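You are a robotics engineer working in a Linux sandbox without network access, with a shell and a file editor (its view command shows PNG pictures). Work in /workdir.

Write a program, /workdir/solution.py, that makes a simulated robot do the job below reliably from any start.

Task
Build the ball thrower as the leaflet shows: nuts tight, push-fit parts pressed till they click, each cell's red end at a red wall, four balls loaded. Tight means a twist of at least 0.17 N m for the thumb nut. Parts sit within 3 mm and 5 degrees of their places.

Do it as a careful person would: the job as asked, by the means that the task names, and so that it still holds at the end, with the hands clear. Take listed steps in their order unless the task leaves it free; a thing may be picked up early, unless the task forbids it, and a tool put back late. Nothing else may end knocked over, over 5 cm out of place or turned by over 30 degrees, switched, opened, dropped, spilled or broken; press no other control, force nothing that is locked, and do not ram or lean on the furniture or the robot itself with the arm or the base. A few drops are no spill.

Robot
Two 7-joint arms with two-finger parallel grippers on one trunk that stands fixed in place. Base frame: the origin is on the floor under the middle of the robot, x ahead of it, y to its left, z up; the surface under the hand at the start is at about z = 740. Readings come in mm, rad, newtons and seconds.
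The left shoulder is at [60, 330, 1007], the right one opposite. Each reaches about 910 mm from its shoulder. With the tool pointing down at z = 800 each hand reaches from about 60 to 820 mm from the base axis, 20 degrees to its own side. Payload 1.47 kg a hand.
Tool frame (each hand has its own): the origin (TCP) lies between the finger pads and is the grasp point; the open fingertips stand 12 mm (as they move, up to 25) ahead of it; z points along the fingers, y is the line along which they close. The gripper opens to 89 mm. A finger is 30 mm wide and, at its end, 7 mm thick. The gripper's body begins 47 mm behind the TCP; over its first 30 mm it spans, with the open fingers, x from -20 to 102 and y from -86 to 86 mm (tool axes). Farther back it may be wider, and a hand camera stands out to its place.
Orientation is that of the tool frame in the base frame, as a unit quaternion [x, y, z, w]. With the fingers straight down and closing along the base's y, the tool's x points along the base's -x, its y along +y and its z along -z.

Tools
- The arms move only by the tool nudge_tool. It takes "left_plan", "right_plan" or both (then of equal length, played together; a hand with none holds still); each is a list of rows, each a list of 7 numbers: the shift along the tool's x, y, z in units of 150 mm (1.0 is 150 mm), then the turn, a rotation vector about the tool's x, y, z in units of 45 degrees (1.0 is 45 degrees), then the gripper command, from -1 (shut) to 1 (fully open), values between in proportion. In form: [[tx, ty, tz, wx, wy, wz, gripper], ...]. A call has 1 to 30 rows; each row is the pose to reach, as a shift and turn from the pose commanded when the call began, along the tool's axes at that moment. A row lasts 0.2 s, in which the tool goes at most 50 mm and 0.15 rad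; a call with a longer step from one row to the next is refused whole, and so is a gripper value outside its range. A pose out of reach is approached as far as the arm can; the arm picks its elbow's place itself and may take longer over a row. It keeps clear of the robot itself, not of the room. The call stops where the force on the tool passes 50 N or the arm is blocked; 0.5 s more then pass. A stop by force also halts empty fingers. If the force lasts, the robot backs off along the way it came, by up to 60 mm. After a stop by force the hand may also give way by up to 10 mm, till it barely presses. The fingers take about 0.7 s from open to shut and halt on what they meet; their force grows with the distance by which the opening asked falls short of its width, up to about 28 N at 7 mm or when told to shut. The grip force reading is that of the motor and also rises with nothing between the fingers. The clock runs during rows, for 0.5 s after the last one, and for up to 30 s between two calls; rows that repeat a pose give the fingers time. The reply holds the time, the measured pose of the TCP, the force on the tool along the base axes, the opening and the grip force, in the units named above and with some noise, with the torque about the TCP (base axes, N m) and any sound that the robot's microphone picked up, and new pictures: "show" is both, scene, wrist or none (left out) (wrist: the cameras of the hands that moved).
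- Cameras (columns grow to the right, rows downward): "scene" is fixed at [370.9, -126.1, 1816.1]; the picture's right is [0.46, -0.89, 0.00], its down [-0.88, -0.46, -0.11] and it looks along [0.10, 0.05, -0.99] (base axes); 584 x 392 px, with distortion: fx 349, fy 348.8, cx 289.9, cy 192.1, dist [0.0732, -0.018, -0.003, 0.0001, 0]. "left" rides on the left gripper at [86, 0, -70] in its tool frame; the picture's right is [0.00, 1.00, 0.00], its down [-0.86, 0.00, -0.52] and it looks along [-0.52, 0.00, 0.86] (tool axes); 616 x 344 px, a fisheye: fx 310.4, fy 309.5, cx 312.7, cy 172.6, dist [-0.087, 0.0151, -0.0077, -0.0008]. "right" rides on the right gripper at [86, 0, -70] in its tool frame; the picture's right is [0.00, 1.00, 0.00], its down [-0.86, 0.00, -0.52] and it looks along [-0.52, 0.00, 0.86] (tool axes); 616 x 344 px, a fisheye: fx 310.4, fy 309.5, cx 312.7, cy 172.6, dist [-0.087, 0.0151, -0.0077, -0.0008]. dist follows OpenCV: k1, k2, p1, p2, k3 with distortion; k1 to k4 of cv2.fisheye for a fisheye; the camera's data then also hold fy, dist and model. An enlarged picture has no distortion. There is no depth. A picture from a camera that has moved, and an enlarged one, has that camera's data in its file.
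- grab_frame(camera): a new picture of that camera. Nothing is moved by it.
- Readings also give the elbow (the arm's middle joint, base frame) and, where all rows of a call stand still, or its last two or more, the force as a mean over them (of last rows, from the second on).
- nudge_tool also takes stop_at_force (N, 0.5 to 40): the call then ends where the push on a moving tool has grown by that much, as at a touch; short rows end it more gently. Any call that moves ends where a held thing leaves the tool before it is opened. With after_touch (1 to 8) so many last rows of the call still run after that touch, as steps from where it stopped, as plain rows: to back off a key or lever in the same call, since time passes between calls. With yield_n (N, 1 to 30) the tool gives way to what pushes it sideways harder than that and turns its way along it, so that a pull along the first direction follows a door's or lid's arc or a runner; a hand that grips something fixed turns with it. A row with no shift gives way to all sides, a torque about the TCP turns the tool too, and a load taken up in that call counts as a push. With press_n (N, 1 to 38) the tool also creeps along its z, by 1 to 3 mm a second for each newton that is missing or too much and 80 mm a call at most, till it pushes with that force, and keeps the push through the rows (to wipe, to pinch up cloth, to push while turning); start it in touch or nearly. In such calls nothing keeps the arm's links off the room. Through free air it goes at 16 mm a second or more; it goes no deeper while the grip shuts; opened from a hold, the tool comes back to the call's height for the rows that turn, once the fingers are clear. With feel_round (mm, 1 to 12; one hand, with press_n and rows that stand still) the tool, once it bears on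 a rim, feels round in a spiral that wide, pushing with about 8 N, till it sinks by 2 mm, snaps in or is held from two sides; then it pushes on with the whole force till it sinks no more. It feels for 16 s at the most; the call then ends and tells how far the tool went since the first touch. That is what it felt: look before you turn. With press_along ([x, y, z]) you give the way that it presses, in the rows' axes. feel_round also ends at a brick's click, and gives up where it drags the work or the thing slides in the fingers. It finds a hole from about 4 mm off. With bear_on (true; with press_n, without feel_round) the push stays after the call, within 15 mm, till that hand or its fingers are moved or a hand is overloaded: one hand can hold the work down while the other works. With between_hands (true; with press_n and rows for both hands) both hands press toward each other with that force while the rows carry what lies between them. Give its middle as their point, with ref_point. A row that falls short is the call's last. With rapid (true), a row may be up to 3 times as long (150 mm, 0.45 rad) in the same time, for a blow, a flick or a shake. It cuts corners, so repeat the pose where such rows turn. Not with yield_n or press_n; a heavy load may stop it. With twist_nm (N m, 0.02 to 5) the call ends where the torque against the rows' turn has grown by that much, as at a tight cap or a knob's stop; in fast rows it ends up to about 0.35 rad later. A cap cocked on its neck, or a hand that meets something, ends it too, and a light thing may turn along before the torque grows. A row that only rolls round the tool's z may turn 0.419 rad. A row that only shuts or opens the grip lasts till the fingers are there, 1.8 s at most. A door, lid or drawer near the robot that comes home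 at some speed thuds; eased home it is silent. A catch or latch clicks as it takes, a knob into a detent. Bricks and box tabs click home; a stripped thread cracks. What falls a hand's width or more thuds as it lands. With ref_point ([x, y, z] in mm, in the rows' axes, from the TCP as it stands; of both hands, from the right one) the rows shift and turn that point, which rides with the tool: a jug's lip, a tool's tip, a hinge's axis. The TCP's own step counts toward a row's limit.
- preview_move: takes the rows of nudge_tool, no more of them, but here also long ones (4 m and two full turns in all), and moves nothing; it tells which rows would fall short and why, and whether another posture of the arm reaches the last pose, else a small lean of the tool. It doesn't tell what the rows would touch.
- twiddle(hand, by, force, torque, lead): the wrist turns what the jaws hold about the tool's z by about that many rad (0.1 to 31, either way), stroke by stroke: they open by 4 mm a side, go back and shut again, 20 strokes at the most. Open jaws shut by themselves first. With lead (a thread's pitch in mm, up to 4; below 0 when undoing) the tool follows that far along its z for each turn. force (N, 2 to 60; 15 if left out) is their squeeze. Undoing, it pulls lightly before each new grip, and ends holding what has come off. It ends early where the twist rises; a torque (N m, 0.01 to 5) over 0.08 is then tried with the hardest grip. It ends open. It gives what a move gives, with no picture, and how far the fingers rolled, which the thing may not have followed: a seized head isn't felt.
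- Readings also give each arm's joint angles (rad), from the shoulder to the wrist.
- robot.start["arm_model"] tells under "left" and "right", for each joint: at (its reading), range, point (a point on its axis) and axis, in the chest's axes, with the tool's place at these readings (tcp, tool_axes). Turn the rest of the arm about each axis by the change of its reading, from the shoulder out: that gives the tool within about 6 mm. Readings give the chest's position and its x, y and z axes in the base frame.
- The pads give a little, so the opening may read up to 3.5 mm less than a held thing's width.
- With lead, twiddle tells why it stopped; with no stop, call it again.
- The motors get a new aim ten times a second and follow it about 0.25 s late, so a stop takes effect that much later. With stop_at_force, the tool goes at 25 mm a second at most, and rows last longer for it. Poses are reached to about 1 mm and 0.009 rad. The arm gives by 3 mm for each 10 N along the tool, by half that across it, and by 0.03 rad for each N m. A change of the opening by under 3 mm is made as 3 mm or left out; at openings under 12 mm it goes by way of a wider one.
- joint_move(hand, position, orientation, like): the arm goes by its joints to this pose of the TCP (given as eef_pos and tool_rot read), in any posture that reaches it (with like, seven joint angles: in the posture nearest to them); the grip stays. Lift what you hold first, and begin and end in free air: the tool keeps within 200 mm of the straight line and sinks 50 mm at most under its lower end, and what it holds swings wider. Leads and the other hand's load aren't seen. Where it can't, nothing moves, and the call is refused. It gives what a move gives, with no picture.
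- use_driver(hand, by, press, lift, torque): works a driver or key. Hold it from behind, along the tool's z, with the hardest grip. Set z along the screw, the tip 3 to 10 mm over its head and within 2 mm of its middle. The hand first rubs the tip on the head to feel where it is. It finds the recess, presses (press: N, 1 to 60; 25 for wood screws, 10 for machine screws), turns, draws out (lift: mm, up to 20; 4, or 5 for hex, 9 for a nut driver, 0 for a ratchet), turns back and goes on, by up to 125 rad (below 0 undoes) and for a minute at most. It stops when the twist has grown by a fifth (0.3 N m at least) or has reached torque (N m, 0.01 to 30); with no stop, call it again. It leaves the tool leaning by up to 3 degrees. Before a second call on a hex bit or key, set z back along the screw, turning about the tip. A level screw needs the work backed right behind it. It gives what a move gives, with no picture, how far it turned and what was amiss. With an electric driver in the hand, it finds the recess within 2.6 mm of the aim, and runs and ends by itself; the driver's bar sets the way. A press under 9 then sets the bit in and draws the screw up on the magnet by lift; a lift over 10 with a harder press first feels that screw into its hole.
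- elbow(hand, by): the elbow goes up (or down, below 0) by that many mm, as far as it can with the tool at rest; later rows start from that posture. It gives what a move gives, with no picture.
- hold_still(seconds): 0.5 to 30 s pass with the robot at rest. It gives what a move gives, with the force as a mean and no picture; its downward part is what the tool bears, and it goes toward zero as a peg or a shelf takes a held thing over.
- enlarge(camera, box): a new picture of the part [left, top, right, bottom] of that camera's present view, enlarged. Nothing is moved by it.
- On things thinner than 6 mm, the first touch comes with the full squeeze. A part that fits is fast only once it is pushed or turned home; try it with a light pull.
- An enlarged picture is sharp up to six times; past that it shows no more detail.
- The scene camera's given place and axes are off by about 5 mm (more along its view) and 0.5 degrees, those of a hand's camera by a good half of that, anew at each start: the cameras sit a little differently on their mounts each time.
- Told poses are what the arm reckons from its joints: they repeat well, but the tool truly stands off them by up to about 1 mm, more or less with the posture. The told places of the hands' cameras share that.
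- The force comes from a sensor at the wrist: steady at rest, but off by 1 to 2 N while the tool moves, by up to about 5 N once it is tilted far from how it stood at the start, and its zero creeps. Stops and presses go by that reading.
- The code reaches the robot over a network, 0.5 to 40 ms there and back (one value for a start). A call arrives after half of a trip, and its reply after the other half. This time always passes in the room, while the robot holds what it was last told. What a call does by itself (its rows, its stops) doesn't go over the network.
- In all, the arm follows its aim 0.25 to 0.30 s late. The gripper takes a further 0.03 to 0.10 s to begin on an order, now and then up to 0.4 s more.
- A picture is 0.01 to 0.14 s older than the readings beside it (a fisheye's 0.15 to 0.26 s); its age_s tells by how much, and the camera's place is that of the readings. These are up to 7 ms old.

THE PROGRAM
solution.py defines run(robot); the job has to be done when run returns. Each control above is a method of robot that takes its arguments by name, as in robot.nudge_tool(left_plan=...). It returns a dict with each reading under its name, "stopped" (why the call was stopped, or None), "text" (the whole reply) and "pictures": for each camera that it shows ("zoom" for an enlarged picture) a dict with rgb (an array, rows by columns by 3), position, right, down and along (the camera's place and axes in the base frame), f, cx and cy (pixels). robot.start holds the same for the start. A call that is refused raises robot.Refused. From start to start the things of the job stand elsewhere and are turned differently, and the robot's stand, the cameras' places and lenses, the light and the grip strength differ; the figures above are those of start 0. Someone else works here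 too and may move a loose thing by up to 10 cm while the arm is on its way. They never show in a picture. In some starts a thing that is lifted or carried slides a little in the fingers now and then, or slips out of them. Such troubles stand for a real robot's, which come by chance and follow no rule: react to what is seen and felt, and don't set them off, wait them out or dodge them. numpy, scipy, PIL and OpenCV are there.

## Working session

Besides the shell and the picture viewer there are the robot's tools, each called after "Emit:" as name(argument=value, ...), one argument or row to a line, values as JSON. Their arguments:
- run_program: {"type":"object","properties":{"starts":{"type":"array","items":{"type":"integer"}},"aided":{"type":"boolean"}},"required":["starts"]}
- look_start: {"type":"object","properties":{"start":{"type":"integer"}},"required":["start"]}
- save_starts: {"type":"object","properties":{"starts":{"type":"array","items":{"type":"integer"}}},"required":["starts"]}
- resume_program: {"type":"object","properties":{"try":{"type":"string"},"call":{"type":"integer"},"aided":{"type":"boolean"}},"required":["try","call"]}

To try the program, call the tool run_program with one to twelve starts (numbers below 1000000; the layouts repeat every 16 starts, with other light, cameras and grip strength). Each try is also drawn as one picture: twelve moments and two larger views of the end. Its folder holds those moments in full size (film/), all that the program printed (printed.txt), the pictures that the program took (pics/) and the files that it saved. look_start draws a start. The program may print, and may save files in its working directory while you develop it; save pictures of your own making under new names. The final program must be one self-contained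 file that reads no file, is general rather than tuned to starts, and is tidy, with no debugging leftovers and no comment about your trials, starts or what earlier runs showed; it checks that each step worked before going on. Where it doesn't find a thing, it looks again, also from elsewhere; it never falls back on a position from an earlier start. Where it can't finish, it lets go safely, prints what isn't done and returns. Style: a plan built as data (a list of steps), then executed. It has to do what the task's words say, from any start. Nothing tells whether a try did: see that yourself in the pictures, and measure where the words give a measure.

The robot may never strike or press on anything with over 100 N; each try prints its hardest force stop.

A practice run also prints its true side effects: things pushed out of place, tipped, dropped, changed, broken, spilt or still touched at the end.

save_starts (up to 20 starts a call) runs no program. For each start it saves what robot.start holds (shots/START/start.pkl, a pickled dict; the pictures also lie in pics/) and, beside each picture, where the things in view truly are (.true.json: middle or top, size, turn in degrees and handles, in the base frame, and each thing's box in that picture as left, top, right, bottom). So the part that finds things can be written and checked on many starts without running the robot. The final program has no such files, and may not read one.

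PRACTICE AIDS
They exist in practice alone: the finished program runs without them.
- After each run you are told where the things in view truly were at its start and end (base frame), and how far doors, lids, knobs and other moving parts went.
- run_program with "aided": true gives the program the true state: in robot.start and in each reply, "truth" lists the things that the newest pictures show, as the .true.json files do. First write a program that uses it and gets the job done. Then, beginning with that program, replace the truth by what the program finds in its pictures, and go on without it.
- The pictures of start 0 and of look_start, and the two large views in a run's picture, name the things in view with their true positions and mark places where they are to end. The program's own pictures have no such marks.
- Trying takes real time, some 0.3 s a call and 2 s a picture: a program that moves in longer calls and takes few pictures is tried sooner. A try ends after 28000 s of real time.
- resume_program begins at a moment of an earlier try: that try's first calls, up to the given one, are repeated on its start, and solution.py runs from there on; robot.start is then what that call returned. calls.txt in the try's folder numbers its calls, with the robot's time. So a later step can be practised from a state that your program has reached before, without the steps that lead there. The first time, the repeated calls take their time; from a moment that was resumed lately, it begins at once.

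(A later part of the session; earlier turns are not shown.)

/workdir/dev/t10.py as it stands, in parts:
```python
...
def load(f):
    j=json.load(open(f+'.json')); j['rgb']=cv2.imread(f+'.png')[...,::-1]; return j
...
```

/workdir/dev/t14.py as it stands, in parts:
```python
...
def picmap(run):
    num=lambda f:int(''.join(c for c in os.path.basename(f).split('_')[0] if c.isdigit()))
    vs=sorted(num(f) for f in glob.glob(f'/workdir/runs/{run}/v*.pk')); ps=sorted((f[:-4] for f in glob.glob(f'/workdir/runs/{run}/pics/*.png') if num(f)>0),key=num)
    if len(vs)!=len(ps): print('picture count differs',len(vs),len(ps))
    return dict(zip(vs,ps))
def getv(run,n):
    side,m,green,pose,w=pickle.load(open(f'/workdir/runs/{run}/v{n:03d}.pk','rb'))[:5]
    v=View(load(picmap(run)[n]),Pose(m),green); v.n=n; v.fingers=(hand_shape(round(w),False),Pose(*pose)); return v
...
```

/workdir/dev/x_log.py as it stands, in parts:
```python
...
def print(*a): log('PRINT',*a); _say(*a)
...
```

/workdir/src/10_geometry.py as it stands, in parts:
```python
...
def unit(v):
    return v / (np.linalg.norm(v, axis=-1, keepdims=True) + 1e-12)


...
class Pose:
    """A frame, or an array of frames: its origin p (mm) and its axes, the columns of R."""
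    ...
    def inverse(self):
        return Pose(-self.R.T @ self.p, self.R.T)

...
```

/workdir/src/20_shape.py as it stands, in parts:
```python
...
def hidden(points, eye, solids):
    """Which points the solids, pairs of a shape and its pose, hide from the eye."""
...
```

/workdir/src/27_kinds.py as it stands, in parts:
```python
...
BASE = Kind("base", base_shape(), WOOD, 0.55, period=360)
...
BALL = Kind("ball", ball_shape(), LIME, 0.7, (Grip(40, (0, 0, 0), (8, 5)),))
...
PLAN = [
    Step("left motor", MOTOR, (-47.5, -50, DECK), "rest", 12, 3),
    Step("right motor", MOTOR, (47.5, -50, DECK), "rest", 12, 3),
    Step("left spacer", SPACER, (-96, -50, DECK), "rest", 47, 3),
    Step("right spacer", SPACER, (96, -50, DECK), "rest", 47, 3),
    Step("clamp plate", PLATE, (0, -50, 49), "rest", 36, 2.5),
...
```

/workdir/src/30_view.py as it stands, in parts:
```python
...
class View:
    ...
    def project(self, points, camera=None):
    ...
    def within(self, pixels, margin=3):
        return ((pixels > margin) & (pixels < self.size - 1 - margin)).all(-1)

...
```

```bash
cd /workdir && cat src/60_work.py
```

```text
# ---------------------------------------------------------------- the work

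@dataclass
class Load:
    """A part in a hand."""
    part: Thing
    grasp: Grasp
    pose: Pose            # in the tool's frame
    support: float = 0    # the share of its edges that showed when it was gripped


class Builder:
    def __init__(self, robot):
        readings = dict(robot.start)
        self.arms = [Arm(robot, side, readings) for side in ("left", "right")]
        self.bench = Bench()
        self.planner = Planner(self.bench, self.arms)
        self.load = None

    # ---- moving about

    def park(self, arm):
        goal = Pose(arm.shoulder + [300, -30 if arm.sign > 0 else 0, 0], down(45 * arm.sign))
        if arm.aim.gap(goal)[0] > 10:
            if arm.aim.p[2] < goal.p[2] - 40 or self.bench.those("fitted"):
                arm.move(*self.planner.route(arm, goal))
            arm.swing(goal)

    def travel(self, arm, goal, opening=None):
        """Takes a hand to the goal, with the other one out of its way; with no opening given it carries the load."""
        self.park(self.arms[arm.sign > 0])
        if opening is None:
            arm.go(*self.planner.route(arm, goal, (self.load.part.kind.shape, self.load.pose)), rest=2)
            if not arm.holds(self.load.grasp.width):
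                raise Trouble("it has slipped in the fingers")
        else:
            if abs(arm.angles[2]) > 0.45:
                self.park(arm)
            arm.opening = min(opening, FULL_OPENING)
            arm.go(*self.planner.route(arm, goal), rest=2)

    # ---- looking about

    def look_round(self, arm, tumbled):
        view = arm.look()
        if not arm.calibrated and arm.opening == FULL_OPENING:
            arm.calibrate(view)
        self.bench.note_mat(view)
        self.bench.forget_gone(view, arm.fingers)
        self.bench.discover(arm, view, tumbled)

    def search(self, places, tumbled, enough):
        """Looks at one place after another, each a point and the distance to see it from, till enough() is true."""
        eyes = []
        for point, distance in places:
            if enough():
                return
            try:
                arm, tool = self.planner.viewpoint(point, distance, [eye for at, eye in eyes if np.allclose(at, point)])
            except Trouble:
                continue
            self.travel(arm, tool, FULL_OPENING)
            eyes.append((point, tool(CAMERA.p)))
            self.look_round(arm, tumbled)

    def mat_points(self, xs, ys):
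        return [self.bench.mat([*(self.bench.mat_size / 2 * (x, y)), 0]) for y in ys for x in xs]

    def survey(self):
        """Finds the mat, and on it the base and all the parts."""
        bench = self.bench
        for arm in self.arms:
            arm.calibrate(arm.lens)
            bench.note_mat(arm.lens)
            self.park(arm)
            bench.note_mat(arm.look())
        if bench.mat is None:
            raise Trouble("the mat is nowhere to be seen")
        places = [(point, 340) for point in self.mat_points((0, -0.6, 0.6), (0,))]
        places += [(point, 270) for point in self.mat_points((0.6, 0, -0.6), (-0.5, 0.5))]
        self.search(places, False, lambda: not bench.missing())
        self.find(BASE)
        for arm in self.arms[::-1]:
            _, tool = self.planner.viewpoint(bench.base.pose(DECK * Z), 210, arms=[arm])
            self.travel(arm, tool, FULL_OPENING)
            bench.measure_base(arm.look_at(bench.base.corners(10)), [arm.fingers], doubt=4)

    def find(self, kind):
        """Makes sure that a loose thing of that kind is known: else looks all over the mat and round it."""
        def found():
            return self.bench.those("loose", kind=kind)

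        places = [(point, 300) for point in self.mat_points((0, -0.6, 0.6), (0,)) * 2]
        places += [(point, 230) for point in self.mat_points((0.9, 0.45, 0, -0.45, -0.9), (-0.6, 0.6))]
        places += [(point, 280) for point in self.mat_points((1.3, 0.5, -0.5, -1.3), (-1.4,)) + self.mat_points((-1.3, 1.3), (0.5,))]
        self.search(places, True, found)
        if not found():
            raise Trouble(f"no {kind.name} is to be seen")

    # ---- taking and leaving parts

    def locate(self, arm, part):
        """Measures a loose part from where the hand is."""
        bench, others = self.bench, [arm.fingers, *self.bench.solids(part)]
        view = arm.look_at(part.corners(10))
        seen = bench.measure(view, part.kind, part.pose, others)
        if not seen.sure:
            seen = bench.identify(view, part.kind, part.pose, rests(part.kind), others)
        if not seen.likely:
            part.state = "lost"
            raise Trouble(f"the {part.kind.name} is not where it was")
        part.pose, part.flat = part.kind.nearest(seen.pose, part.pose), seen.flat

    def pick(self, part, grasp):
        """Grips the part, unless it turns out to lie so differently that the grasp has to be chosen anew."""
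        arm, kind, openings = grasp.arm, part.kind, (grasp.width, grasp.width + 14)
        tool, part.pose = grasp.source * grasp.hold, grasp.source
        lowest = tool(hand_shape(round(openings[1])).points)[:, 2].min()
        self.travel(arm, tool.raised(part.pose(kind.shape.points)[:, 2].max() + 15 - lowest), openings[1])
        self.look_round(arm, False)
        if part.state == "lost" or part.pose.gap(grasp.source)[0] > 20:
            raise Trouble(f"the {kind.name} is not where it was")
        self.locate(arm, part)
        tool = part.pose * grasp.hold
        moved, turned = part.pose.gap(grasp.source)
        if moved > 6 or turned > 8 or self.planner.crowding(tool, openings, self.bench.solids(part)) == np.inf:
            return False
        arm.creep(tool.raised(arm.pose.p[2] - tool.p[2] - 5), tool, pace=5, force=6)
        if arm.pose.gap(tool)[0] > 3:
            raise Trouble(f"the fingers met something on their way to the {kind.name}")
        arm.grip(0)
        if not arm.holds(grasp.width):
            arm.grip(openings[1])
            raise Trouble(f"the fingers did not close on the {kind.name}")
        held = arm.pose.inverse() * part.pose
        held.p[1] = (held * grasp.hold).inverse()(held.p)[1]
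        part.state, part.home, self.load = "held", False, Load(part, grasp, held)
        if kind is not BALL:
            loose = 0.05 if part.flat else 1
            pose, self.load.support = fit(arm.look_at(part.corners(10)), kind.shape, arm.pose * held,
                                          (1.5, 1.5, loose, loose, loose, 0.5), [arm.fingers, *self.bench.solids()])
            self.load.pose = arm.pose.inverse() * pose
        return True

    def check_load(self, view):
        """Measures how the part sits in the fingers; it may have slid since it was gripped."""
        load, arm = self.load, self.load.grasp.arm
        if load.part.kind is not BALL:
            shape, guess, others = load.part.kind.shape, arm.pose * load.pose, [arm.fingers, *self.bench.solids()]
            pose, support = fit(view, shape, guess, (1.5, 1, 0.05, 0.3, 0.05, 0.4), others, axes=arm.pose.R)
            if pose.gap(guess)[0] > 0.6 or support < 0.8 * load.support:
                slid, better = fit(view, shape, guess, (3, 1, 4, 0.5, 5, 0.5), others, 8, arm.pose.R)
                pose = slid if better > support else pose
            load.pose = arm.pose.inverse() * pose
        load.part.pose = arm.pose * load.pose

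    def release(self):
        """Opens the fingers and lifts them clear."""
        load, arm = self.load, self.load.grasp.arm
        arm.grip(load.grasp.width + 8)
        load.part.state, load.part.pose, self.load = "loose", arm.pose * load.pose, None
        arm.move(arm.aim.raised(35), pace=15, rest=2)

    def lay_down(self, target):
        load, arm = self.load, self.load.grasp.arm
        self.travel(arm, target.raised(20) * load.pose.inverse())
        self.check_load(arm.look_at((arm.pose * load.pose)(load.part.kind.shape.corners(15))))
        arm.creep(target.raised(12) * load.pose.inverse(), target.raised(-6) * load.pose.inverse(), force=3)
        self.release()

    # ---- fitting parts

    def look_at_seat(self, arm, part, step):
        """A picture of the part and of the base round its seat, and the base's pose in it."""
        around = self.bench.base.pose(np.add(step.place, 45 * np.array([X, Y, -X, -Y])) * (1, 1, 0) + DECK * Z)
        view = arm.look_at(np.vstack([part.corners(10), around]))
        return view, self.bench.measure_base(view, [arm.fingers, part.solid], part)

    def tuck_in(self, arm, step, seat, goal):
        """Sets one end of a cell in first and slides it to its wall, so that the other end clears the other wall."""
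        def tilted(along, back, height=step.entry - 5):
            return goal.changed(np.r_[height * Z - back * along, np.cross(Z, along) * np.radians(9)], seat.p + 32 * along - 5 * Z)

        along = min((seat.R[:, 2], -seat.R[:, 2]), key=lambda along: arm.strain(tilted(along, 0)))
        arm.creep(tilted(along, 3, step.entry + 3))
        arm.creep(tilted(along, 3), force=3)
        arm.creep(tilted(along, -4), pace=0.5, force=2)
        goal = goal.shifted(((arm.pose.p - tilted(along, 0).p) @ along - 0.4) * along)
        arm.creep(goal.raised(step.entry - 5), pace=1)
        return goal

    def insert(self, arm, step, seat, feel):
        """Lowers the held part into its seat, feeling that far round if it stands on a rim. Tells whether it went in."""
        goal = seat * self.load.pose.inverse()

        def outside():
            return arm.pose.p[2] - goal.p[2] > step.inside and not arm.clicked

        if step.kind is CELL:
            goal = self.tuck_in(arm, step, seat, goal)
            arm.creep(goal.raised(-2), pace=2)
        elif not arm.creep(goal.raised(step.entry + 6), goal.raised(step.entry + 3)):
            arm.creep(goal.raised(step.entry + 1.5), goal.raised(-2), pace=3 if step.entry > 20 else 2)
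        if arm.pose.p[2] - goal.p[2] > step.entry + 3:
            return False
        if outside():
            arm.press(7)
        if outside():
            arm.press(22 if step.finish == "push" else 10, feel)
        if step.finish == "push" and not outside() and not arm.clicked:
            arm.press(22)
        went_in = not outside()
        arm.press(1)
        return went_in

    def fit_load(self, step):
        """Carries the held part to its seat, sets it in and lets go."""
        load, arm, part = self.load, self.load.grasp.arm, self.load.part
        for feel in (2, 3.5, 5):
            seat = part.kind.nearest(self.bench.base.pose * step.handover, load.grasp.target)
            self.travel(arm, seat.raised(step.entry + 9) * load.pose.inverse())
            part.pose = arm.pose * load.pose
            view, base = self.look_at_seat(arm, part, step)
            self.check_load(view)
            seat, arm.clicked = part.kind.nearest(base * step.handover, part.pose), False
            if step.fall:
                arm.creep(seat * load.pose.inverse())
                break
            if self.insert(arm, step, seat, feel):
                break
            arm.go(arm.pose.raised(step.entry + 9 - (arm.pose * load.pose).p[2] + seat.p[2]), pace=5)
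        else:
            raise Trouble("it would not go in")
        self.release()
        part.pose = part.pose.raised(-step.fall)
        part.home = arm.clicked or step.finish in ("rest", "drop")
        self.inspect(arm, part, step)

    def inspect(self, arm, part, step):
        """Checks that the part is in its seat, if need be from a second side. Returns its height over its place."""
        bench, kind, eyes = self.bench, part.kind, []
        for _ in range(2):
            if step.fall:
                arm, tool = self.planner.overhead(bench.base.pose(step.handover.p))
                self.travel(arm, tool, FULL_OPENING)
                view, base = arm.look_at(part.corners(10)), bench.base.pose
            else:
                if eyes:
                    arm, tool = self.planner.viewpoint(part.middle, 170, eyes)
                    self.travel(arm, tool, FULL_OPENING)
                view, base = self.look_at_seat(arm, part, step)
            eyes.append(view.camera.p)
            height = np.clip(bench.misfit(part, step)[1], 0, step.inside) * (not step.fall)
            guess = kind.nearest(base * step.seat, part.pose).raised(height)
            others = [arm.fingers, *bench.solids(part)]
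            pose, support = fit(view, kind.shape, guess, (3, 3, 15, 1, 1, 1) if step.fall else (0.5, 0.5, 3, 1, 1, 1), others, 6)
            seen = Sighting(kind, pose, False, support, *agreement(view, kind.shape, pose, others))
            if seen.likely:
                part.state, part.pose, part.flat = "loose", bench.base.pose * base.inverse() * pose, False
                if bench.seated(step) is part:
                    return bench.misfit(part, step)[1]
        part.state = "loose" if seen.likely else "lost"
        raise Trouble("it is not in its seat")

    def press_home(self, part):
        """Presses a part that sits in its seat with the fingertips, till it clicks or sinks no more."""
        arm, tool = self.planner.fingertips(part)
        self.travel(arm, tool.raised(25), part.step.top[2])
        self.inspect(arm, part, part.step)
        _, tool = self.planner.fingertips(part, [arm])
        self.travel(arm, tool.raised(8), part.step.top[2])
        arm.clicked = False
        if not arm.creep(tool.raised(4), tool.raised(-5), pace=2):
            raise Trouble("the fingertips did not meet it")
        for force in (30, 37):
            if not arm.clicked:
                arm.press(force)
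        arm.press(1)
        arm.move(arm.aim.raised(35), pace=15, rest=2)
        part.home = self.inspect(arm, part, part.step) < (3 if arm.clicked else 1.5)

    def screw_home(self, part):
        """Turns a nut down its stud stroke by stroke, and then till it is tight."""
        grip, step = NUT.grips[0], part.step

        def gripping(yaw):
            return Pose(part.pose(grip.point) + (finger_reach(grip.width) - 5) * Z, down(yaw))

        arm, tool = self.planner.stand(Pose.stack([gripping(yaw) for yaw in range(0, 360, 15)]), grip.width + 9,
                                       self.bench.solids(part))
        self.travel(arm, tool.raised(20), grip.width + 9)
        for _ in range(16):
            arm.roll(arm.roll_room()[0])
            arm.play([arm.aim] * 2)
            tool = arm.pose
            height = self.inspect(arm, part, step)
            if arm.pose.gap(tool)[0] > 5:
                return
            arm.creep(gripping(lean_and_yaw(tool.R)[1]), pace=5, force=6)
            arm.grip(0)
            if not arm.holds(grip.width):
                arm.grip(grip.width + 9)
                raise Trouble("the fingers did not close on it")
            stroke = arm.roll_room()[1]
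            if arm.roll(stroke, sink=stroke / (2 * np.pi) + 0.5 * (height > 5.5), twist_nm=0.25)["stopped"]:
                arm.play([arm.aim] * 3)
                for _ in range(8):
                    if -arm.twist < TIGHT and arm.roll_room()[1] > 0:
                        arm.roll(0.08, pace=0.03)
            tight = -arm.twist >= TIGHT
            arm.grip(grip.width + 9)
            if tight:
                arm.move(arm.aim.raised(30), pace=15, rest=2)
                part.home = self.inspect(arm, part, step) < 2
                return
        raise Trouble("it does not come tight")

    # ---- the plan

    def let_go(self):
        """Puts back what is still in a hand, and lifts the hands clear."""
        load = self.load
        if load:
            arm = load.grasp.arm
            try:
                if arm.holds(load.grasp.width):
                    self.lay_down(load.grasp.source)
            finally:
                if self.load and not arm.holds(load.grasp.width):
                    load.part.state, load.part.pose, self.load = "lost", arm.pose * load.pose, None

    def recover(self):
        """After a mishap: frees the hand, and looks for what has gone round where it was last."""
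        self.let_go()
        for thing in self.bench.those("lost"):
            if thing.pose:
                spot = np.r_[thing.middle[:2], self.bench.level]
                self.search([(spot, 250), (spot, 320)], True, lambda: thing.kind not in self.bench.missing())

    def advance(self, step, patient):
        """Does the next thing that the step needs."""
        self.find(BASE)
        part = self.bench.seated(step)
        if part is None:
            self.find(step.kind)
            part, grasp, direct = self.planner.next_move(step, patient)
            if self.pick(part, grasp):
                self.fit_load(step) if direct else self.lay_down(grasp.target)
        elif step.finish == "screw":
            self.screw_home(part)
        elif step.top:
            self.press_home(part)
        else:
            part.home = True

    def done(self, step):
        return any(part.step is step and part.home for part in self.bench.those("fitted"))

    def carry_out(self, step):
        mishap = False
        for attempt in range(14):
            try:
                if mishap:
                    self.recover()
                mishap = False
                self.advance(step, patient=attempt < 4)
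            except Trouble as trouble:
                print(f"{step.name}: {trouble}")
                mishap = True
            if self.done(step):
                return
        raise Trouble(f"giving up on the {step.name}")

    def build(self, plan):
        try:
            self.survey()
            for step in plan:
                self.carry_out(step)
        except Trouble as trouble:
            print(trouble)
        try:
            self.let_go()
            for arm in self.arms:
                self.park(arm)
        except Trouble as trouble:
            print(trouble)
        undone = [step.name for step in plan if not self.done(step)]
        print("Not done: " + ", ".join(undone) if undone else "The thrower is built and loaded.")


def run(robot):
    Builder(robot).build(PLAN)
```

```bash
cd /workdir && cat dev/x_log.py dev/x_run.py dev/mkresume.py dev/lg.sh dev/t14.py dev/core.py; ls runs
```

```text
import pickle, time, base64, os, json
_log=open('log.txt','w'); _say=print
def log(*a): _log.write(' '.join(str(x) for x in a)+'\n'); _log.flush()
def print(*a): log('PRINT',*a); _say(*a)
np.set_printoptions(precision=2, suppress=True, linewidth=200)
def rel(a,b):
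    return np.r_[b.inverse()(a.p),np.degrees(Rotation.from_matrix(b.R.T@a.R).as_rotvec())]
CALLS=[0]; NOW=[0.]; VERBOSE=False
def wrapm(cls,name,after=None,before=None):
    old=getattr(cls,name)
    def new(self,*a,**k):
        if before: before(self,*a,**k)
        t=time.process_time(); r=old(self,*a,**k)
        if after: after(self,r,time.process_time()-t,*a,**k)
        return r
    setattr(cls,name,new)
def _called(self,r,t,name,**a):
    CALLS[0]+=1; NOW[0]=r.get('time_s',NOW[0])
    if name not in('grab_frame','enlarge'):
        extra={k:v for k,v in a.items() if not k.endswith('_plan') and k not in('press_along','like','position','orientation')}
        lines=[l for l in r['text'].split('\n') if not l.startswith(('left_','right_','time_s','chest')) and 'joints allow' not in l]
        if extra or r['stopped'] or VERBOSE or lines: log(f"     #{CALLS[0]} [{r['time_s']:.1f}] {name.replace('nudge_tool','')} {extra} p {self.pose.p} F {np.array(r[self.side+'_wrist_force'])} M {np.array(r[self.side+'_moment'])} w {self.width} |",' / '.join(lines).replace('the force on the tool changed by as much as was asked; the commanded pose now lies on the row\'s line, as far along as the tool got','touch')[:300])
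wrapm(Arm,'call',_called)
def _tag(self,v,t,*a): v.n=CALLS[0]; pickle.dump((self.side,self.mount.p,self.green,(self.pose.p,self.pose.R),self.width),open(f'v{v.n:03d}.pk','wb'))
wrapm(Arm,'look',_tag); wrapm(Arm,'look_at',_tag)
def overlay(name,v,things,occ=()):
    im=(255*(v.rgb/255.)**0.65).astype(np.uint8).copy()
    for (sh,po),col in zip(things,[(255,0,255),(0,255,255),(255,255,0)]*9):
        P,T=edge_points(v,sh,po,[t for t in things if t[1] is not po]+list(occ),3000)
        for q in v.project(po(P)): cv2.circle(im,tuple((q*16).astype(int)),13,col,-1,cv2.LINE_AA,4)
    cv2.imwrite(name+'.jpg',im[::-1,::-1,::-1])
def kit(b,p): return b.base.pose.inverse()(p) if b.base.pose else p
def _ident(self,s,t,view,kind,guess,turns,others):
    log(f'   #{view.n} identify {kind.name} at {kit(self,s.pose.p)} up {s.pose.R[2]} sup {s.support:.2f} match {s.match:.2f} flat {s.flat} sure {s.sure} cpu {t:.1f}')
    overlay(f'o{view.n:03d}_{kind.name.split()[-1]}',view,[(kind.shape,s.pose)],others)
wrapm(Bench,'identify',_ident)
_fg=Bench.forget_gone
def _forget(self,view,f):
    before=self.those('loose'); _fg(self,view,f)
    for t in before:
        if t.state=='lost': log(f'   #{view.n} GONE',t.kind.name,kit(self,t.pose.p))
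Bench.forget_gone=_forget
wrapm(Bench,'discover',lambda self,r,t,arm,view,tumbled:log(f'  #{view.n} [{NOW[0]}] looked round {arm.side} eye {kit(self,view.camera.p)} missing',[k.name for k in self.missing()],f'cpu {t:.1f} level {self.level:.1f}'))
def misf(b,part,step):
    seat=part.kind.nearest(b.base.pose*step.seat,part.pose); return np.r_[b.base.pose.R.T@(part.pose.p-seat.p),rel(part.pose,seat)[3:]]
_fit=fit; FITS=[]
def fit(view,shape,guess,*a,**k):
    r=_fit(view,shape,guess,*a,**k); FITS.append((view,shape,guess,r)); del FITS[:-40]; return r
def lastfit(shape): return next(f for f in FITS[::-1] if f[1] is shape)
def _next(self,r,t,step,patient):
    part,g,direct=r; log(f'  plan {g.arm.side} cost {g.cost:.1f} lean {g.lean:.0f} direct {direct} from {kit(self.bench,part.pose.p)} up {part.pose.R[2]} cpu {t:.1f}')
wrapm(Planner,'next_move',_next)
def _loc(self,r,t,arm,part):
    v,_,g,(p,q)=lastfit(part.kind.shape); log(f'  #{v.n} located {part.kind.name} {kit(self.bench,part.pose.p)} flat {part.flat} sup {q:.2f}')
    if PICS: overlay(f'o{v.n:03d}_locate',v,[part.solid],[arm.fingers])
wrapm(Builder,'locate',_loc)
def _pick(self,r,t,part,g):
    if not r: log('  re-plan',rel(part.pose,g.source)); return
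    log(f'  [{NOW[0]}] picked w {g.arm.width} in hand vs plan {rel(g.arm.pose*self.load.pose,g.arm.pose*g.hold.inverse())} sup {self.load.support:.2f}')
wrapm(Builder,'pick',_pick)
_cl=Builder.check_load
def _check(self,view):
    old=self.load.pose; n=len([f for f in FITS if f[0] is view]); _cl(self,view); L=self.load; fs=[f for f in FITS if f[0] is view and f[1] is L.part.kind.shape]
    d=np.r_[L.pose(L.part.kind.shape.middle)-old(L.part.kind.shape.middle),np.degrees(Rotation.from_matrix(L.pose.R@old.R.T).as_rotvec())]
    log(f'  #{view.n} load moved {d} sup',[round(f[3][1],2) for f in fs],'w',L.grasp.arm.width)
    if PICS: overlay(f'o{view.n:03d}_load',view,[L.part.solid,(BASE.shape,self.bench.base.pose)],[L.grasp.arm.fingers]+self.bench.solids(self.bench.base))
Builder.check_load=_check
_mb=Bench.measure_base
def _base(self,view,*a,**k):
    old=self.base.pose; r=_mb(self,view,*a,**k); log(f'  #{view.n} base {rel(r,old)} sup {FITS[-1][3][1]:.2f} level {self.level:.1f}'); return r
Bench.measure_base=_base
GOAL=[None]
def _ins0(self,arm,step,seat,feel): GOAL[0]=seat*self.load.pose.inverse(),self.bench.base.pose.R
def _off(arm): return np.r_[GOAL[0][1].T@(arm.pose.p-GOAL[0][0].p),rel(arm.pose,GOAL[0][0])[3:]] if GOAL[0] else ''
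def _ins(self,r,t,arm,step,seat,feel): log(f'  inserted {r} clicked {arm.clicked} off {_off(arm)}'); GOAL[0]=None
wrapm(Builder,'insert',_ins,_ins0)
wrapm(Arm,'creep',lambda self,r,t,*a,**k: GOAL[0] and r and log('      touch at',_off(self)))
wrapm(Arm,'press',lambda self,r,t,*a,**k: GOAL[0] and log('      pressed to',_off(self)))
_in=Builder.inspect
def _inspect(self,arm,part,step):
    try: return _in(self,arm,part,step)
    finally:
        v,_,g,(p,q)=lastfit(part.kind.shape); m=agreement(v,part.kind.shape,p,[arm.fingers,*self.bench.solids(part)])
        log(f'  #{v.n} [{NOW[0]}] inspect {part.state} {misf(self.bench,part,step)} sup {q:.2f} ({q/part.kind.usual:.2f}) match {m[0]:.2f} view {m[1]:.2f}')
        if PICS: overlay(f'o{v.n:03d}_inspect',v,[(part.kind.shape,p)],[arm.fingers]+self.bench.solids(part))
Builder.inspect=_inspect
PICS=True
def dump(b,k):
    pp=lambda p:None if p is None else (p.p,p.R); be=b.bench
    S=dict(calls=CALLS[0],k=k,levels=be.levels,bare=np.packbits(be.bare),mat=(pp(be.mat),be.mat_size),
      things=[(t.state,pp(t.pose),t.flat,PLAN.index(t.step) if t.step else None,t.home) for t in be.things],
      arms=[(pp(a.mount),a.calibrated,a.green,pp(a.aim),a.opening) for a in b.arms],
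      readings={k:v for k,v in b.arms[0].readings.items() if k!='pictures'},lens=LENS[0])
    pickle.dump(S,open(f'state{k:02d}.pk','wb'))
LENS=[None]
def _step0(self,step):
    k=PLAN.index(step); dump(self,k); log(f'=== {k} {step.name} after call {CALLS[0]} t={NOW[0]} real {time.time()-T0:.0f}')
wrapm(Builder,'carry_out',None,_step0)
T0=time.time()
def run(robot):
    first=0
    if BLOB:
        import zlib
        S=pickle.loads(zlib.decompress(base64.b64decode(BLOB))); LENS[0]=S['lens']; first=S['k']; CALLS[0]=S['calls']
        robot.start={**S['readings'],**robot.start,'pictures':{k:{**v,'rgb':np.zeros((344,616,3),np.uint8)} for k,v in S['lens'].items()}}
        b=Builder(robot); be=b.bench; P=lambda p:None if p is None else Pose(*p)
        be.levels=S['levels']; be.bare=np.unpackbits(S['bare'])[:be.bare.size].reshape(be.bare.shape)>0; be.mat,be.mat_size=P(S['mat'][0]),S['mat'][1]
        for t,(s,p,f,k,h) in zip(be.things,S['things']): t.state,t.pose,t.flat,t.step,t.home=s,P(p),f,None if k is None else PLAN[k],h
        for a,(m,c,g,aim,o) in zip(b.arms,S['arms']): a.mount,a.calibrated,a.green,a.aim,a.opening=P(m),c,g,P(aim),o
        b.survey=lambda:None
    else:
        LENS[0]={k:{a:x for a,x in v.items() if a!='rgb'} for k,v in robot.start['pictures'].items()}
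        b=Builder(robot)
    try: b.build(PLAN[first:LAST])
    except Exception:
        import traceback; log(traceback.format_exc()); raise
    log('END',NOW[0],f'real {time.time()-T0:.0f} cpu {time.process_time():.0f}')
BLOB=None; LAST=20
import sys,pickle,base64,zlib
run,step=sys.argv[1],int(sys.argv[2]); raw=open(f'/workdir/runs/{run}/state{step:02d}.pk','rb').read()
open('/workdir/dev/x_blob.py','w').write('BLOB=%r\n'%base64.b64encode(zlib.compress(raw))+''.join(a+'\n' for a in sys.argv[3:]))
print('resume',run,'call',pickle.loads(raw)['calls'])
#!/bin/bash
# lg.sh run from to
sed -n "/^=== $2 /,/^=== $3 /p" /workdir/runs/$1/log.txt | grep -vE "joint_move|stop_at_force|looked round.*missing \[\]" | sed -E "s/\{'press_n': ([0-9]+), 'yield_n': 1.5\}/press \1/; s/ M \[[^]]*\]//; s/; the commanded pose.*//; s/ p \[[^]]*\]//; s/  +/ /g; s/the (left|right) tool went since the first touch//; s/stopped in row//" | cut -c1-${4:-150}
__name__='x'; exec(open('/workdir/dev/t10.py').read())
import glob,os
@functools.lru_cache(None)
def picmap(run):
    num=lambda f:int(''.join(c for c in os.path.basename(f).split('_')[0] if c.isdigit()))
    vs=sorted(num(f) for f in glob.glob(f'/workdir/runs/{run}/v*.pk')); ps=sorted((f[:-4] for f in glob.glob(f'/workdir/runs/{run}/pics/*.png') if num(f)>0),key=num)
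    if len(vs)!=len(ps): print('picture count differs',len(vs),len(ps))
    return dict(zip(vs,ps))
def getv(run,n):
    side,m,green,pose,w=pickle.load(open(f'/workdir/runs/{run}/v{n:03d}.pk','rb'))[:5]
    v=View(load(picmap(run)[n]),Pose(m),green); v.n=n; v.fingers=(hand_shape(round(w),False),Pose(*pose)); return v
def wides(run): return [n for n,f in picmap(run).items() if not f.endswith('zoom')]
def draw(v,things,occ=(),k=1):
    im=cv2.resize((255*(v.rgb/255.)**0.65).astype(np.uint8),None,fx=k,fy=k,interpolation=cv2.INTER_CUBIC)
    for (sh,po),col in zip(things,[(255,0,255),(0,255,255),(255,255,0)]*9):
        P,T=edge_points(v,sh,po,[t for t in things if t[1] is not po]+list(occ),3000)
        for q in v.project(po(P)): cv2.circle(im,tuple((((q+.5)*k-.5)*16).astype(int)),13,col,-1,cv2.LINE_AA,4)
    return im[::-1,::-1,::-1]
def gm(v,c): return np.repeat(((v.gains[c]+1)*127).astype(np.uint8)[...,None],3,2)[::-1,::-1]
import glob,os
for _f in sorted(glob.glob('/workdir/src/[0-9]*.py')): exec(compile(open(_f).read(),_f,'exec'))
002_start0
003_start0
004_start0
005_start0
006_start0
007_start0
008_start0
009_start0
010_start0
011_start0
012_start0
013_start16
014_start0
014_start1
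014_start2
014_start3
015_start16
016_start16
017_start16
019_start112
019_start32
019_start48
019_start64
019_start80
019_start96
020_start0
020_start1
020_start12
020_start13
020_start4
020_start5
020_start64
020_start7
020_start9
020_start96
021_start0
021_start13
```

View /workdir/start0/pics/000_scene.png

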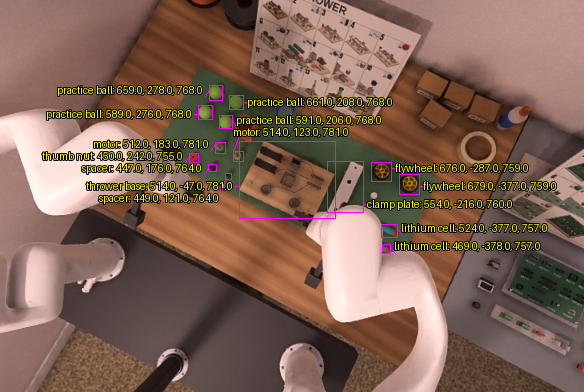

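```bash
cd /workdir && ls runs/021_start0 | grep -v '^[ov][0-9]' ; ls runs/021_start0/film; cat dev/t19.py dev/t10.py | head -60; dev/lg.sh 021_start0 14 99 | head -90
```

```text
calls.txt
film
film.png
log.txt
pics
printed.txt
solution.py
state00.pk
state01.pk
state02.pk
state03.pk
state04.pk
state05.pk
state06.pk
state07.pk
state08.pk
state09.pk
state10.pk
state11.pk
state12.pk
state13.pk
state14.pk
state15.pk
state16.pk
00_0s.png
01_54s.png
02_137s.png
03_220s.png
04_350s.png
05_556s.png
06_855s.png
07_1065s.png
08_1315s.png
09_1618s.png
10_2216s.png
11_2478s.png
exec(open('/workdir/dev/t14.py').read())
run='021_start0'; S=pickle.load(open(f'runs/{run}/state16.pk','rb')); B=Pose(*S['things'][0][1])
def contrast(view,pose):
    pts,tan,_=BALL.shape.outline(pose.inverse()(view.camera.p)); px=view.project(pose(pts)); nr=unit(px-px.mean(0))
    return np.median(view.steps(px,nr,1.5*view.scale(pose.p),2.0)[1].max(1))
for n in map(int,sys.argv[1:]):
    v=getv(run,n); out=[]
    for z in (77,117,157,197):
        out.append(max(contrast(v,B*Pose((dx,6+dy,z))) for dx in(-2,0,2) for dy in(-2,0,2)))
    c=B(np.array([[0,6,77.]])); px=v.project(c)[0].astype(int)
    print(n,np.array(out)*100,'tone',v.tones[px[1]-20:px[1]+20,px[0]-20:px[0]+20].mean((0,1))-v.mat,v.rgb.shape)
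import sys,pickle,json,time
sys.path.insert(0,'/workdir/dev')
exec(open('/workdir/dev/core.py').read())
np.set_printoptions(precision=2,suppress=True,linewidth=200)
KN={'base':BASE,'plate':PLATE,'motor':MOTOR,'spacer':SPACER,'nut':NUT,'wheel':WHEEL,'cell':CELL,'board':BOARD,'knob':KNOB,'servo':SERVO,'feeder':FEEDER,'tube':TUBE,'ball':BALL}
LAY=[('base',0,0,0,0),('plate',170,35.5,10,90),('motor',-170,5.5,0,0),('motor',-230,5.5,0,0),('spacer',-170,-59,0,0),('spacer',-225,-59,0,0),('nut',-289,-54,0,0),('nut',-349,-54,0,0),
('wheel',245,155.5,0,0),('wheel',335,155.5,0,0),('cell',330,0.4,9.2,0),('cell',330,-54.6,9.2,0),('board',255,15.3,0,0),('knob',255,77.3,0,0),('servo',245,-54.6,0,0),('feeder',-175.3,84.5,0,0),('tube',-86.4,164,0,0)]+[('ball',x,y,20,0) for x in(-250,-320) for y in (85,155)]
def truth(i):
    T={}
    for c in ['scene','left','right']:
        for t in json.load(open(f'/workdir/shots/{i%16}/pics/000_{c}.true.json'))['things']: T.setdefault(t['name'],set()).add(tuple(t['centre']))
    b=np.array(list(T['thrower base'])[0]); b[2]=748
    w=np.mean(list(T['flywheel']),0); n=np.mean(list(T['thumb nut']),0); d=w-n
    yaw=np.degrees(np.arctan2(d[1],d[0])-np.arctan2(155.5+54,290+319))
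    O=Pose(b,turn(Z,yaw))
    return [(KN[n],O*Pose((x,y,z),turn(Z,a)@(turn(Y,90) if n=='cell' else np.eye(3)))) for n,x,y,z,a in LAY]
def load(f):
    j=json.load(open(f+'.json')); j['rgb']=cv2.imread(f+'.png')[...,::-1]; return j
if __name__=='__main__':
    for k in KN.values(): print(k.name,[R[2] for R in rests(k)])
    rows=[]
    for s,c in ((96,'left'),(64,'right'),(9,'right')):
        v=View(pickle.load(open(f'/workdir/shots/{s}/start.pkl','rb'))['pictures'][c]); print(v.mat)
        ims=[v.rgb[...,::-1]]+[np.repeat(((v.gain(c)+1)*127).astype(np.uint8)[...,None],3,2) for c in range(1,12)]
        rows+=[np.hstack(ims[:6]),np.hstack(ims[6:])]
    cv2.imwrite('/tmp/o.png',cv2.resize(np.vstack(rows),None,fx=.52,fy=.52,interpolation=cv2.INTER_AREA))
=== 14 feeder after call 434 t=687.1 real 1102
 plan left cost 4.2 lean 0 direct True from [-179.4 89.65 0.54] up [ 0. -0. 1.] cpu 0.0
 #439 located feeder [-179.78 89.33 0.13] flat True sup 0.66
 [700.0] picked w 54.0 in hand vs plan [-0.27 -0.25 -0.4 -0.19 0.19 -0.3 ] sup 0.60
 #444 base [-0.75 -1.13 -1.28 -0.05 0.11 -0.42] sup 0.38 level 747.7
 #444 load moved [-0.17 0.35 0.17 -0.11 0.04 -0.21] sup [0.62] w 54.0
 touch at [0.6 0.32 2.54 0.15 0.21 0.29]
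 #447 [709.2] press 1 F [-0.2 0.3 0.4] w 54.0 | 
 pressed to [0.6 0.32 2.44 0.15 0.21 0.29]
 inserted True clicked False off [0.6 0.32 2.44 0.15 0.21 0.29]
 #450 base [-0.22 0.04 -1.46 -0.33 0.28 0.12] sup 0.36 level 747.7
 #450 [711.8] inspect fitted [ 0.81 0.1 2.95 0.36 -0.41 0.24] sup 0.64 (1.06) match 0.91 view 0.98
 #454 base [ 1.49 0.56 0.72 -0.41 -0.07 0.31] sup 0.37 level 747.7
 #454 [720.8] inspect fitted [-0.05 -0.15 1.57 0.42 0. -0.01] sup 0.62 (1.03) match 0.97 view 1.00
 #457 [728.7] press 30 F [ 0.4 0.9 27.9] w 42.1 | heard: snap
 #458 [730.0] press 1 F [ 0.5 0.8 -0.6] w 44.0 |  4 (right hand): the held thing left the tool
 #460 base [ 0.09 -0.17 0.05 -0.31 -0.1 0.03] sup 0.36 level 747.7
 #460 [731.5] inspect fitted [-0.01 -0.05 0.72 0.22 -0. -0.01] sup 0.62 (1.04) match 0.97 view 1.00
=== 15 tube after call 460 t=731.5 real 1166
 plan left cost 4.4 lean 0 direct True from [-91.54 172.18 0.63] up [-0. -0. 1.] cpu 0.0
 #465 located tube [-91.76 171.88 0.19] flat True sup 0.77
 [744.5] picked w 57.5 in hand vs plan [ 0.35 -0.44 -0.22 -0.14 0.13 -0.14] sup 0.73
 #470 base [-0.06 -0.29 -0.57 -0.37 -0.05 -0.13] sup 0.45 level 747.7
 #470 load moved [ 0.05 0.01 0.13 0. -0.06 -0.01] sup [0.66] w 57.5
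 touch at [-0.25 0.03 2.33 0.1 0.4 0.14]
 #473 [753.9] press 1 F [-0.6 0.6 0.3] w 57.5 | 
 pressed to [-0.25 0.03 2.33 0.13 0.28 0.14]
 inserted True clicked False off [-0.25 0.03 2.33 0.13 0.28 0.14]
 #476 base [-0.37 0.19 -0.77 -0.33 -0.04 0.04] sup 0.45 level 747.7
 #476 [756.5] inspect fitted [ 0.02 -0.1 2.42 -0.2 -0.25 -0. ] sup 0.78 (1.15) match 0.81 view 1.00
 #480 base [ 0.5 -0.24 0.3 -0.31 -0.05 0.09] sup 0.43 level 747.7
 #480 [764.9] inspect fitted [ 0.21 0.02 1.98 -0.25 -0.23 -0. ] sup 0.79 (1.17) match 0.81 view 1.00
 #483 [773.2] press 30 F [-0.7 -0.9 28.8] w 43.5 | heard: snap
 #484 [774.1] press 1 F [-0.4 0. 0.7] w 45.9 |  3 (right hand): the held thing left the tool
 #486 base [-0.27 -0.21 1.44 -0.54 0.12 0.07] sup 0.40 level 747.7
 #486 [775.7] inspect fitted [-0.25 -0.43 -0.19 -0.48 -0.34 -0. ] sup 0.80 (1.17) match 0.80 view 1.00
=== 16 first ball after call 486 t=775.7 real 1242
 plan left cost 3.8 lean 0 direct True from [-323.81 88. 20.54] up [-0. 0. 1.] cpu 0.1
 #491 located ball [-325.09 88.26 19.49] flat True sup 0.90
 [787.5] picked w 32.7 in hand vs plan [-0.19 0. 0.09 -0.36 0.07 -0. ] sup 0.00
 #495 base [-0.04 0.29 -0.42 -0.43 0.01 -0.2 ] sup 0.47 level 747.7
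 #495 load moved [0. 0. 0. 0. 0. 0.] sup [] w 32.7
 #497 [795.2] {} F [-0.2 -0.2 0.2] w 48.1 | heard: thud
 #504 [809.3] inspect lost [ 0.06 2.34 -0.11 -0. 0. -0. ] sup 0.63 (0.90) match 0.35 view 1.00
PRINT first ball: it is not in its seat
 #506 [813.4] looked round right eye [-16.31 1.1 248.87] missing ['ball'] cpu 0.1 level 747.7
 #508 [817.5] looked round right eye [ -48.28 -164.05 264.6 ] missing ['ball'] cpu 0.1 level 747.7
 plan left cost 3.9 lean 0 direct True from [-255.11 88.78 19.47] up [-0. -0. 1.] cpu 0.1
 #512 [826.1] looked round left eye [-180. 45.17 150.78] missing ['ball'] cpu 0.0 level 747.7
 #513 located ball [-255.49 88.44 19.72] flat True sup 0.87
 [830.4] picked w 32.4 in hand vs plan [-0.16 0. 0.22 0.04 -0.16 -0.1 ] sup 0.00
 #517 base [ 0.06 -0.2 -0.58 -0.46 0.02 0.02] sup 0.48 level 747.7
 #517 load moved [0. 0. 0. 0. 0. 0.] sup [] w 32.4
 #519 [837.7] {} F [-0.1 0.1 -0.2] w 47.5 | heard: thud
 #526 [851.2] inspect loose [ 0.77 1.65 37.61 0. 0. 0. ] sup 0.53 (0.76) match 0.93 view 1.00
PRINT first ball: it is not in its seat
 #528 [855.3] looked round right eye [-15.68 0.8 248. ] missing ['ball'] cpu 0.1 level 747.7
 #530 GONE ball [ 0.77 7.65 114.61]
 #530 [859.5] looked round right eye [ -48.01 -164.64 263.53] missing ['ball'] cpu 0.1 level 747.7
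 plan left cost 4.1 lean 0 direct True from [-325.48 156.68 20.61] up [-0. 0. 1.] cpu 0.1
 #534 [868.6] looked round left eye [-252.05 112.96 150.11] missing ['ball'] cpu 0.0 level 747.7
 #535 located ball [-326.94 157.09 19.63] flat True sup 0.91
 [873.2] picked w 33.2 in hand vs plan [-0.05 0. 0.3 0.21 0.14 0.1 ] sup 0.00
 #539 base [ 0.01 0.2 -0.38 -0.42 -0.01 -0.03] sup 0.47 level 747.7
 #539 load moved [0. 0. 0. 0. 0. 0.] sup [] w 33.2
 #548 [895.2] inspect lost [ 0.16 1.73 0.06 0. -0. 0. ] sup 0.00 (0.01) match 0.95 view 1.00
PRINT first ball: it is not in its seat
 #551 identify ball at [ 5.25 6.87 37.9 ] up [0. 0. 1.] sup 0.00 match 0.98 flat False sure False cpu 0.2
 #550 [899.3] looked round right eye [-15.69 0.8 249.13] missing ['ball'] cpu 0.3 level 747.7
 #553 [903.6] looked round right eye [ -48.34 -164.95 263.86] missing ['ball'] cpu 0.1 level 747.7
 #556 identify ball at [ 5.86 6.94 37.9 ] up [0. 0. 1.] sup 0.00 match 0.98 flat False sure False cpu 0.2
 #555 [907.8] looked round right eye [-16.3 -0.21 248.33] missing ['ball'] cpu 0.3 level 747.7
 #558 [912.2] looked round right eye [ -49.33 -163.94 264.05] missing ['ball'] cpu 0.1 level 747.7
 #561 identify ball at [ 5.87 6.48 37.9 ] up [0. 0. 1.] sup 0.00 match 0.98 flat False sure False cpu 0.2
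 #560 [916.4] looked round right eye [-15.51 -0.61 248.23] missing ['ball'] cpu 0.3 level 747.7
 #563 [920.8] looked round right eye [ -47.45 -164.76 264.06] missing ['ball'] cpu 0.1 level 747.7
 plan left cost 4.1 lean 0 direct True from [-256.64 159.05 18.68] up [0. 0. 1.] cpu 0.0
 #567 [929.7] looked round left eye [-180.71 115.45 149.24] missing ['ball'] cpu 0.0 level 747.7
 #568 located ball [-257.25 158.64 19.64] flat True sup 0.88
 [933.5] picked w 33.2 in hand vs plan [ 0.11 -0. -0.41 0.06 0.1 -0. ] sup 0.00
 #572 base [-0.15 -0.03 -0.54 -0.48 0.03 0.01] sup 0.44 level 747.7
 #572 load moved [0. 0. 0. 0. 0. 0.] sup [] w 33.2
 #581 [954.6] inspect lost [ 0.07 2.09 -0.36 0. 0. 0. ] sup 0.16 (0.22) match 0.96 view 1.00
PRINT first ball: it is not in its seat
 #584 identify ball at [ 9.63 13.62 37.9 ] up [0. 0. 1.] sup 0.00 match 0.97 flat False sure False cpu 0.2
 #583 [958.7] looked round right eye [-16.04 -0.47 248.13] missing ['ball'] cpu 0.3 level 747.7
 #586 [963.1] looked round right eye [ -49.01 -164.41 263.45] missing ['ball'] cpu 0.1 level 747.7
 #589 identify ball at [12.3 11.73 37.9 ] up [0. 0. 1.] sup 0.00 match 0.96 flat False sure False cpu 0.2
 #588 [967.2] looked round right eye [-15.75 -0.08 248.84] missing ['ball'] cpu 0.3 level 747.7
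 #591 [971.6] looked round right eye [ -48.22 -165.02 263.76] missing ['ball'] cpu 0.1 level 747.7
```

```bash
cd /workdir && cat dev/sh.py; cat > /tmp/a.py <<'E'
exec(open('/workdir/dev/t14.py').read())
run='021_start0'; pm=picmap(run)
print([(n,os.path.basename(f)) for n,f in pm.items() if 495<=n<=600])
ims=[]
for n in (508,530,553,586):
    v=getv(run,n); ims.append(np.ascontiguousarray((255*(v.rgb/255.)**0.65).astype(np.uint8)[::-1,::-1,::-1]))
cv2.imwrite('/tmp/o.png',np.vstack([np.hstack(ims[:2]),np.hstack(ims[2:])]))
E
export OMP_NUM_THREADS=1; python3 /tmp/a.py
```

```text
import sys,numpy as np
from PIL import Image,ImageDraw
cols=int(sys.argv[1]); size=int(sys.argv[2]); ims=[]
for f in sys.argv[3:]:
    im=Image.open(f).convert('RGB'); im.thumbnail((size,size)); c=Image.new('RGB',(size,im.size[1])); c.paste(im); ImageDraw.Draw(c).text((4,4),f[-22:],fill=(255,255,0)); ims.append(np.array(c))
h=max(i.shape[0] for i in ims); ims=[np.pad(i,((0,h-i.shape[0]),(0,0),(0,0))) for i in ims]; ims+=[np.zeros_like(ims[0])]*(-len(ims)%cols)
Image.fromarray(np.vstack([np.hstack(ims[i:i+cols]) for i in range(0,len(ims),cols)])).save('/tmp/o.png')
[(495, '545_zoom'), (502, '552_zoom'), (504, '555_zoom'), (506, '557_right'), (508, '559_right'), (512, '563_left'), (513, '564_zoom'), (517, '568_zoom'), (524, '575_zoom'), (526, '577_zoom'), (528, '580_right'), (530, '582_right'), (534, '586_left'), (535, '587_zoom'), (539, '591_zoom'), (546, '598_zoom'), (548, '600_zoom'), (550, '602_right'), (551, '603_zoom'), (553, '606_right'), (555, '608_right'), (556, '609_zoom'), (558, '611_right'), (560, '613_right'), (561, '614_zoom'), (563, '616_right'), (567, '620_left'), (568, '621_zoom'), (572, '625_zoom'), (579, '632_zoom'), (581, '635_zoom'), (583, '637_right'), (584, '638_zoom'), (586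, '640_right'), (588, '642_right'), (589, '643_zoom'), (591, '645_right'), (593, '647_right'), (594, '648_zoom'), (596, '650_right'), (598, '652_right'), (599, '653_zoom')]
```

View /tmp/o.png

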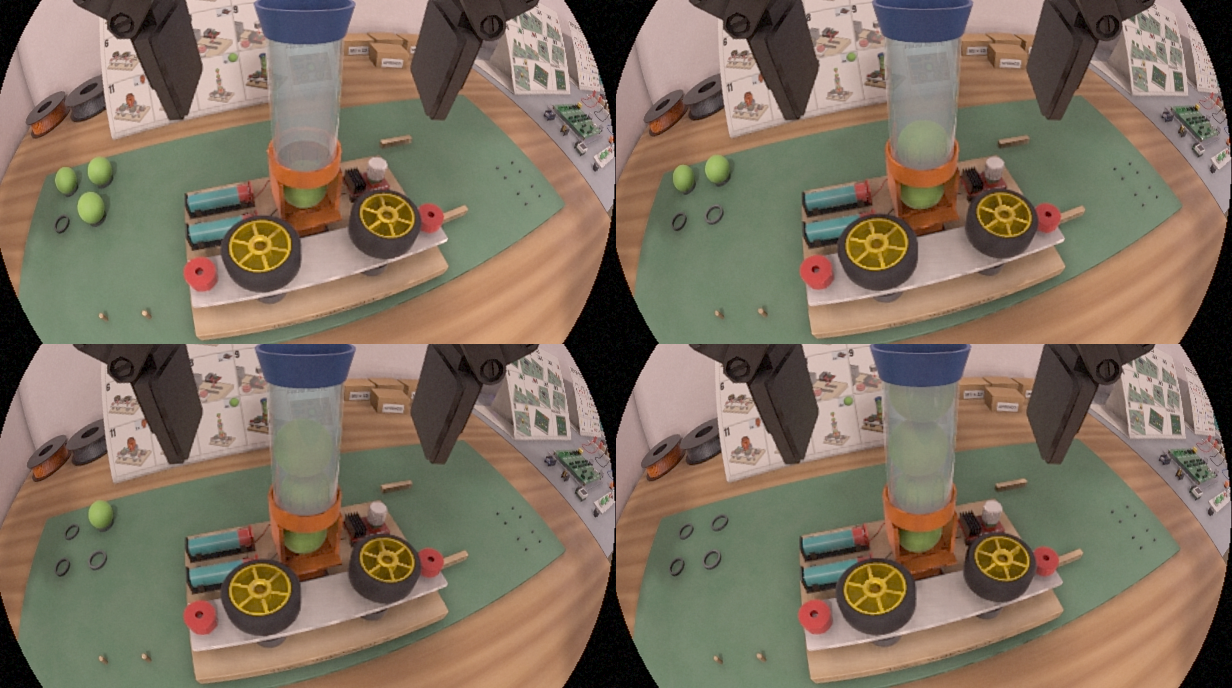

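```bash
cd /workdir && cat > /tmp/a.py <<'E'
exec(open('/workdir/dev/t14.py').read())
run='021_start0'; pm=picmap(run)
S=pickle.load(open(f'runs/{run}/state16.pk','rb')); B=Pose(*S['things'][0][1])
sol=[(k.shape,Pose(*t[1])) for k,t in zip([BASE]+[s.kind for s in PLAN],S['things']) if t[0]=='fitted']
print(len(sol))
for n in (495,508,517,530,539,553,558,572,586,591,598):
    v=getv(run,n); out=[]
    for z in (77,117,157,197):
        c=B(np.array([0,6,z])); way=unit(v.camera.p-c)
        P=BALL.shape.points[BALL.shape.normals@way>0.7]+c
        P=P[~hidden(P,v.camera.p,sol+[v.fingers])]; P=P[v.within(v.project(P))]
        if len(P)<10: out.append('   -   '); continue
        px=v.project(P).astype(int); t=np.median(v.tones[px[:,1],px[:,0]],0)-v.mat
        out.append(f'{len(P):3d} {t}')
    print(n,B.inverse()(v.camera.p).round(),*out)
ims=[]
for n in (495,517,539,572,502,524,546,579):
    v=getv(run,n); ims.append(cv2.resize(np.ascontiguousarray((255*(v.rgb/255.)**0.65).astype(np.uint8)[::-1,::-1,::-1]),(360,360)))
cv2.imwrite('/tmp/o.png',np.vstack([np.hstack(ims[:4]),np.hstack(ims[4:])]))
E
export OMP_NUM_THREADS=1; python3 /tmp/a.py
```

```text
16
495 [ 44. -70. 337.] 160 [0.5  0.1  0.38] 156 [0.44 0.13 0.28]  82 [0.41 0.15 0.27] 105 [0.21 0.15 0.17]
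508 [ -49. -164.  265.]  81 [ 0.09 -0.52 -0.01] 150 [0.29 0.22 0.08] 150 [0.23 0.23 0.21]  83 [0.2  0.25 0.2 ]
517 [ 44. -70. 337.] 160 [0.35 0.05 0.32] 156 [0.37 0.08 0.24]  82 [0.34 0.11 0.24] 105 [0.21 0.15 0.17]
530 [ -49. -164.  263.]  84 [ 0.06 -0.53 -0.01] 149 [ 0.13 -0.01  0.21] 152 [0.22 0.22 0.21]  84 [0.2  0.25 0.22]
539 [ 43. -70. 337.] 161 [ 0.24 -0.05  0.36] 156 [ 0.15 -0.09  0.37]  82 [ 0.16 -0.1   0.35] 105 [0.1  0.1  0.19]
553 [ -49. -164.  264.]  84 [ 0.07 -0.54 -0.02] 150 [0.17 0.06 0.12] 151 [0.14 0.02 0.2 ]  84 [0.19 0.24 0.22]
558 [ -50. -163.  264.]  84 [ 0.07 -0.52 -0.01] 150 [0.17 0.06 0.12] 151 [0.14 0.01 0.2 ]  83 [0.19 0.24 0.2 ]
572 [ 42. -70. 340.] 161 [ 0.25 -0.04  0.33] 159 [ 0.18 -0.06  0.32]  78 [ 0.17 -0.07  0.32] 106 [0.1  0.07 0.16]
586 [ -50. -164.  263.]  84 [ 0.07 -0.53 -0.03] 150 [0.16 0.05 0.12] 151 [0.14 0.03 0.17]  83 [0.16 0.1  0.08]
591 [ -49. -165.  264.]  84 [ 0.07 -0.53 -0.05] 150 [0.17 0.06 0.12] 151 [0.15 0.03 0.17]  84 [0.16 0.09 0.09]
598 [-17.   0. 249.] 162 [-0.02 -0.42 -0.21] 155 [-0.02 -0.41 -0.15] 163 [-0.01 -0.4  -0.02] 167 [-0.03 -0.43  0.02]
```

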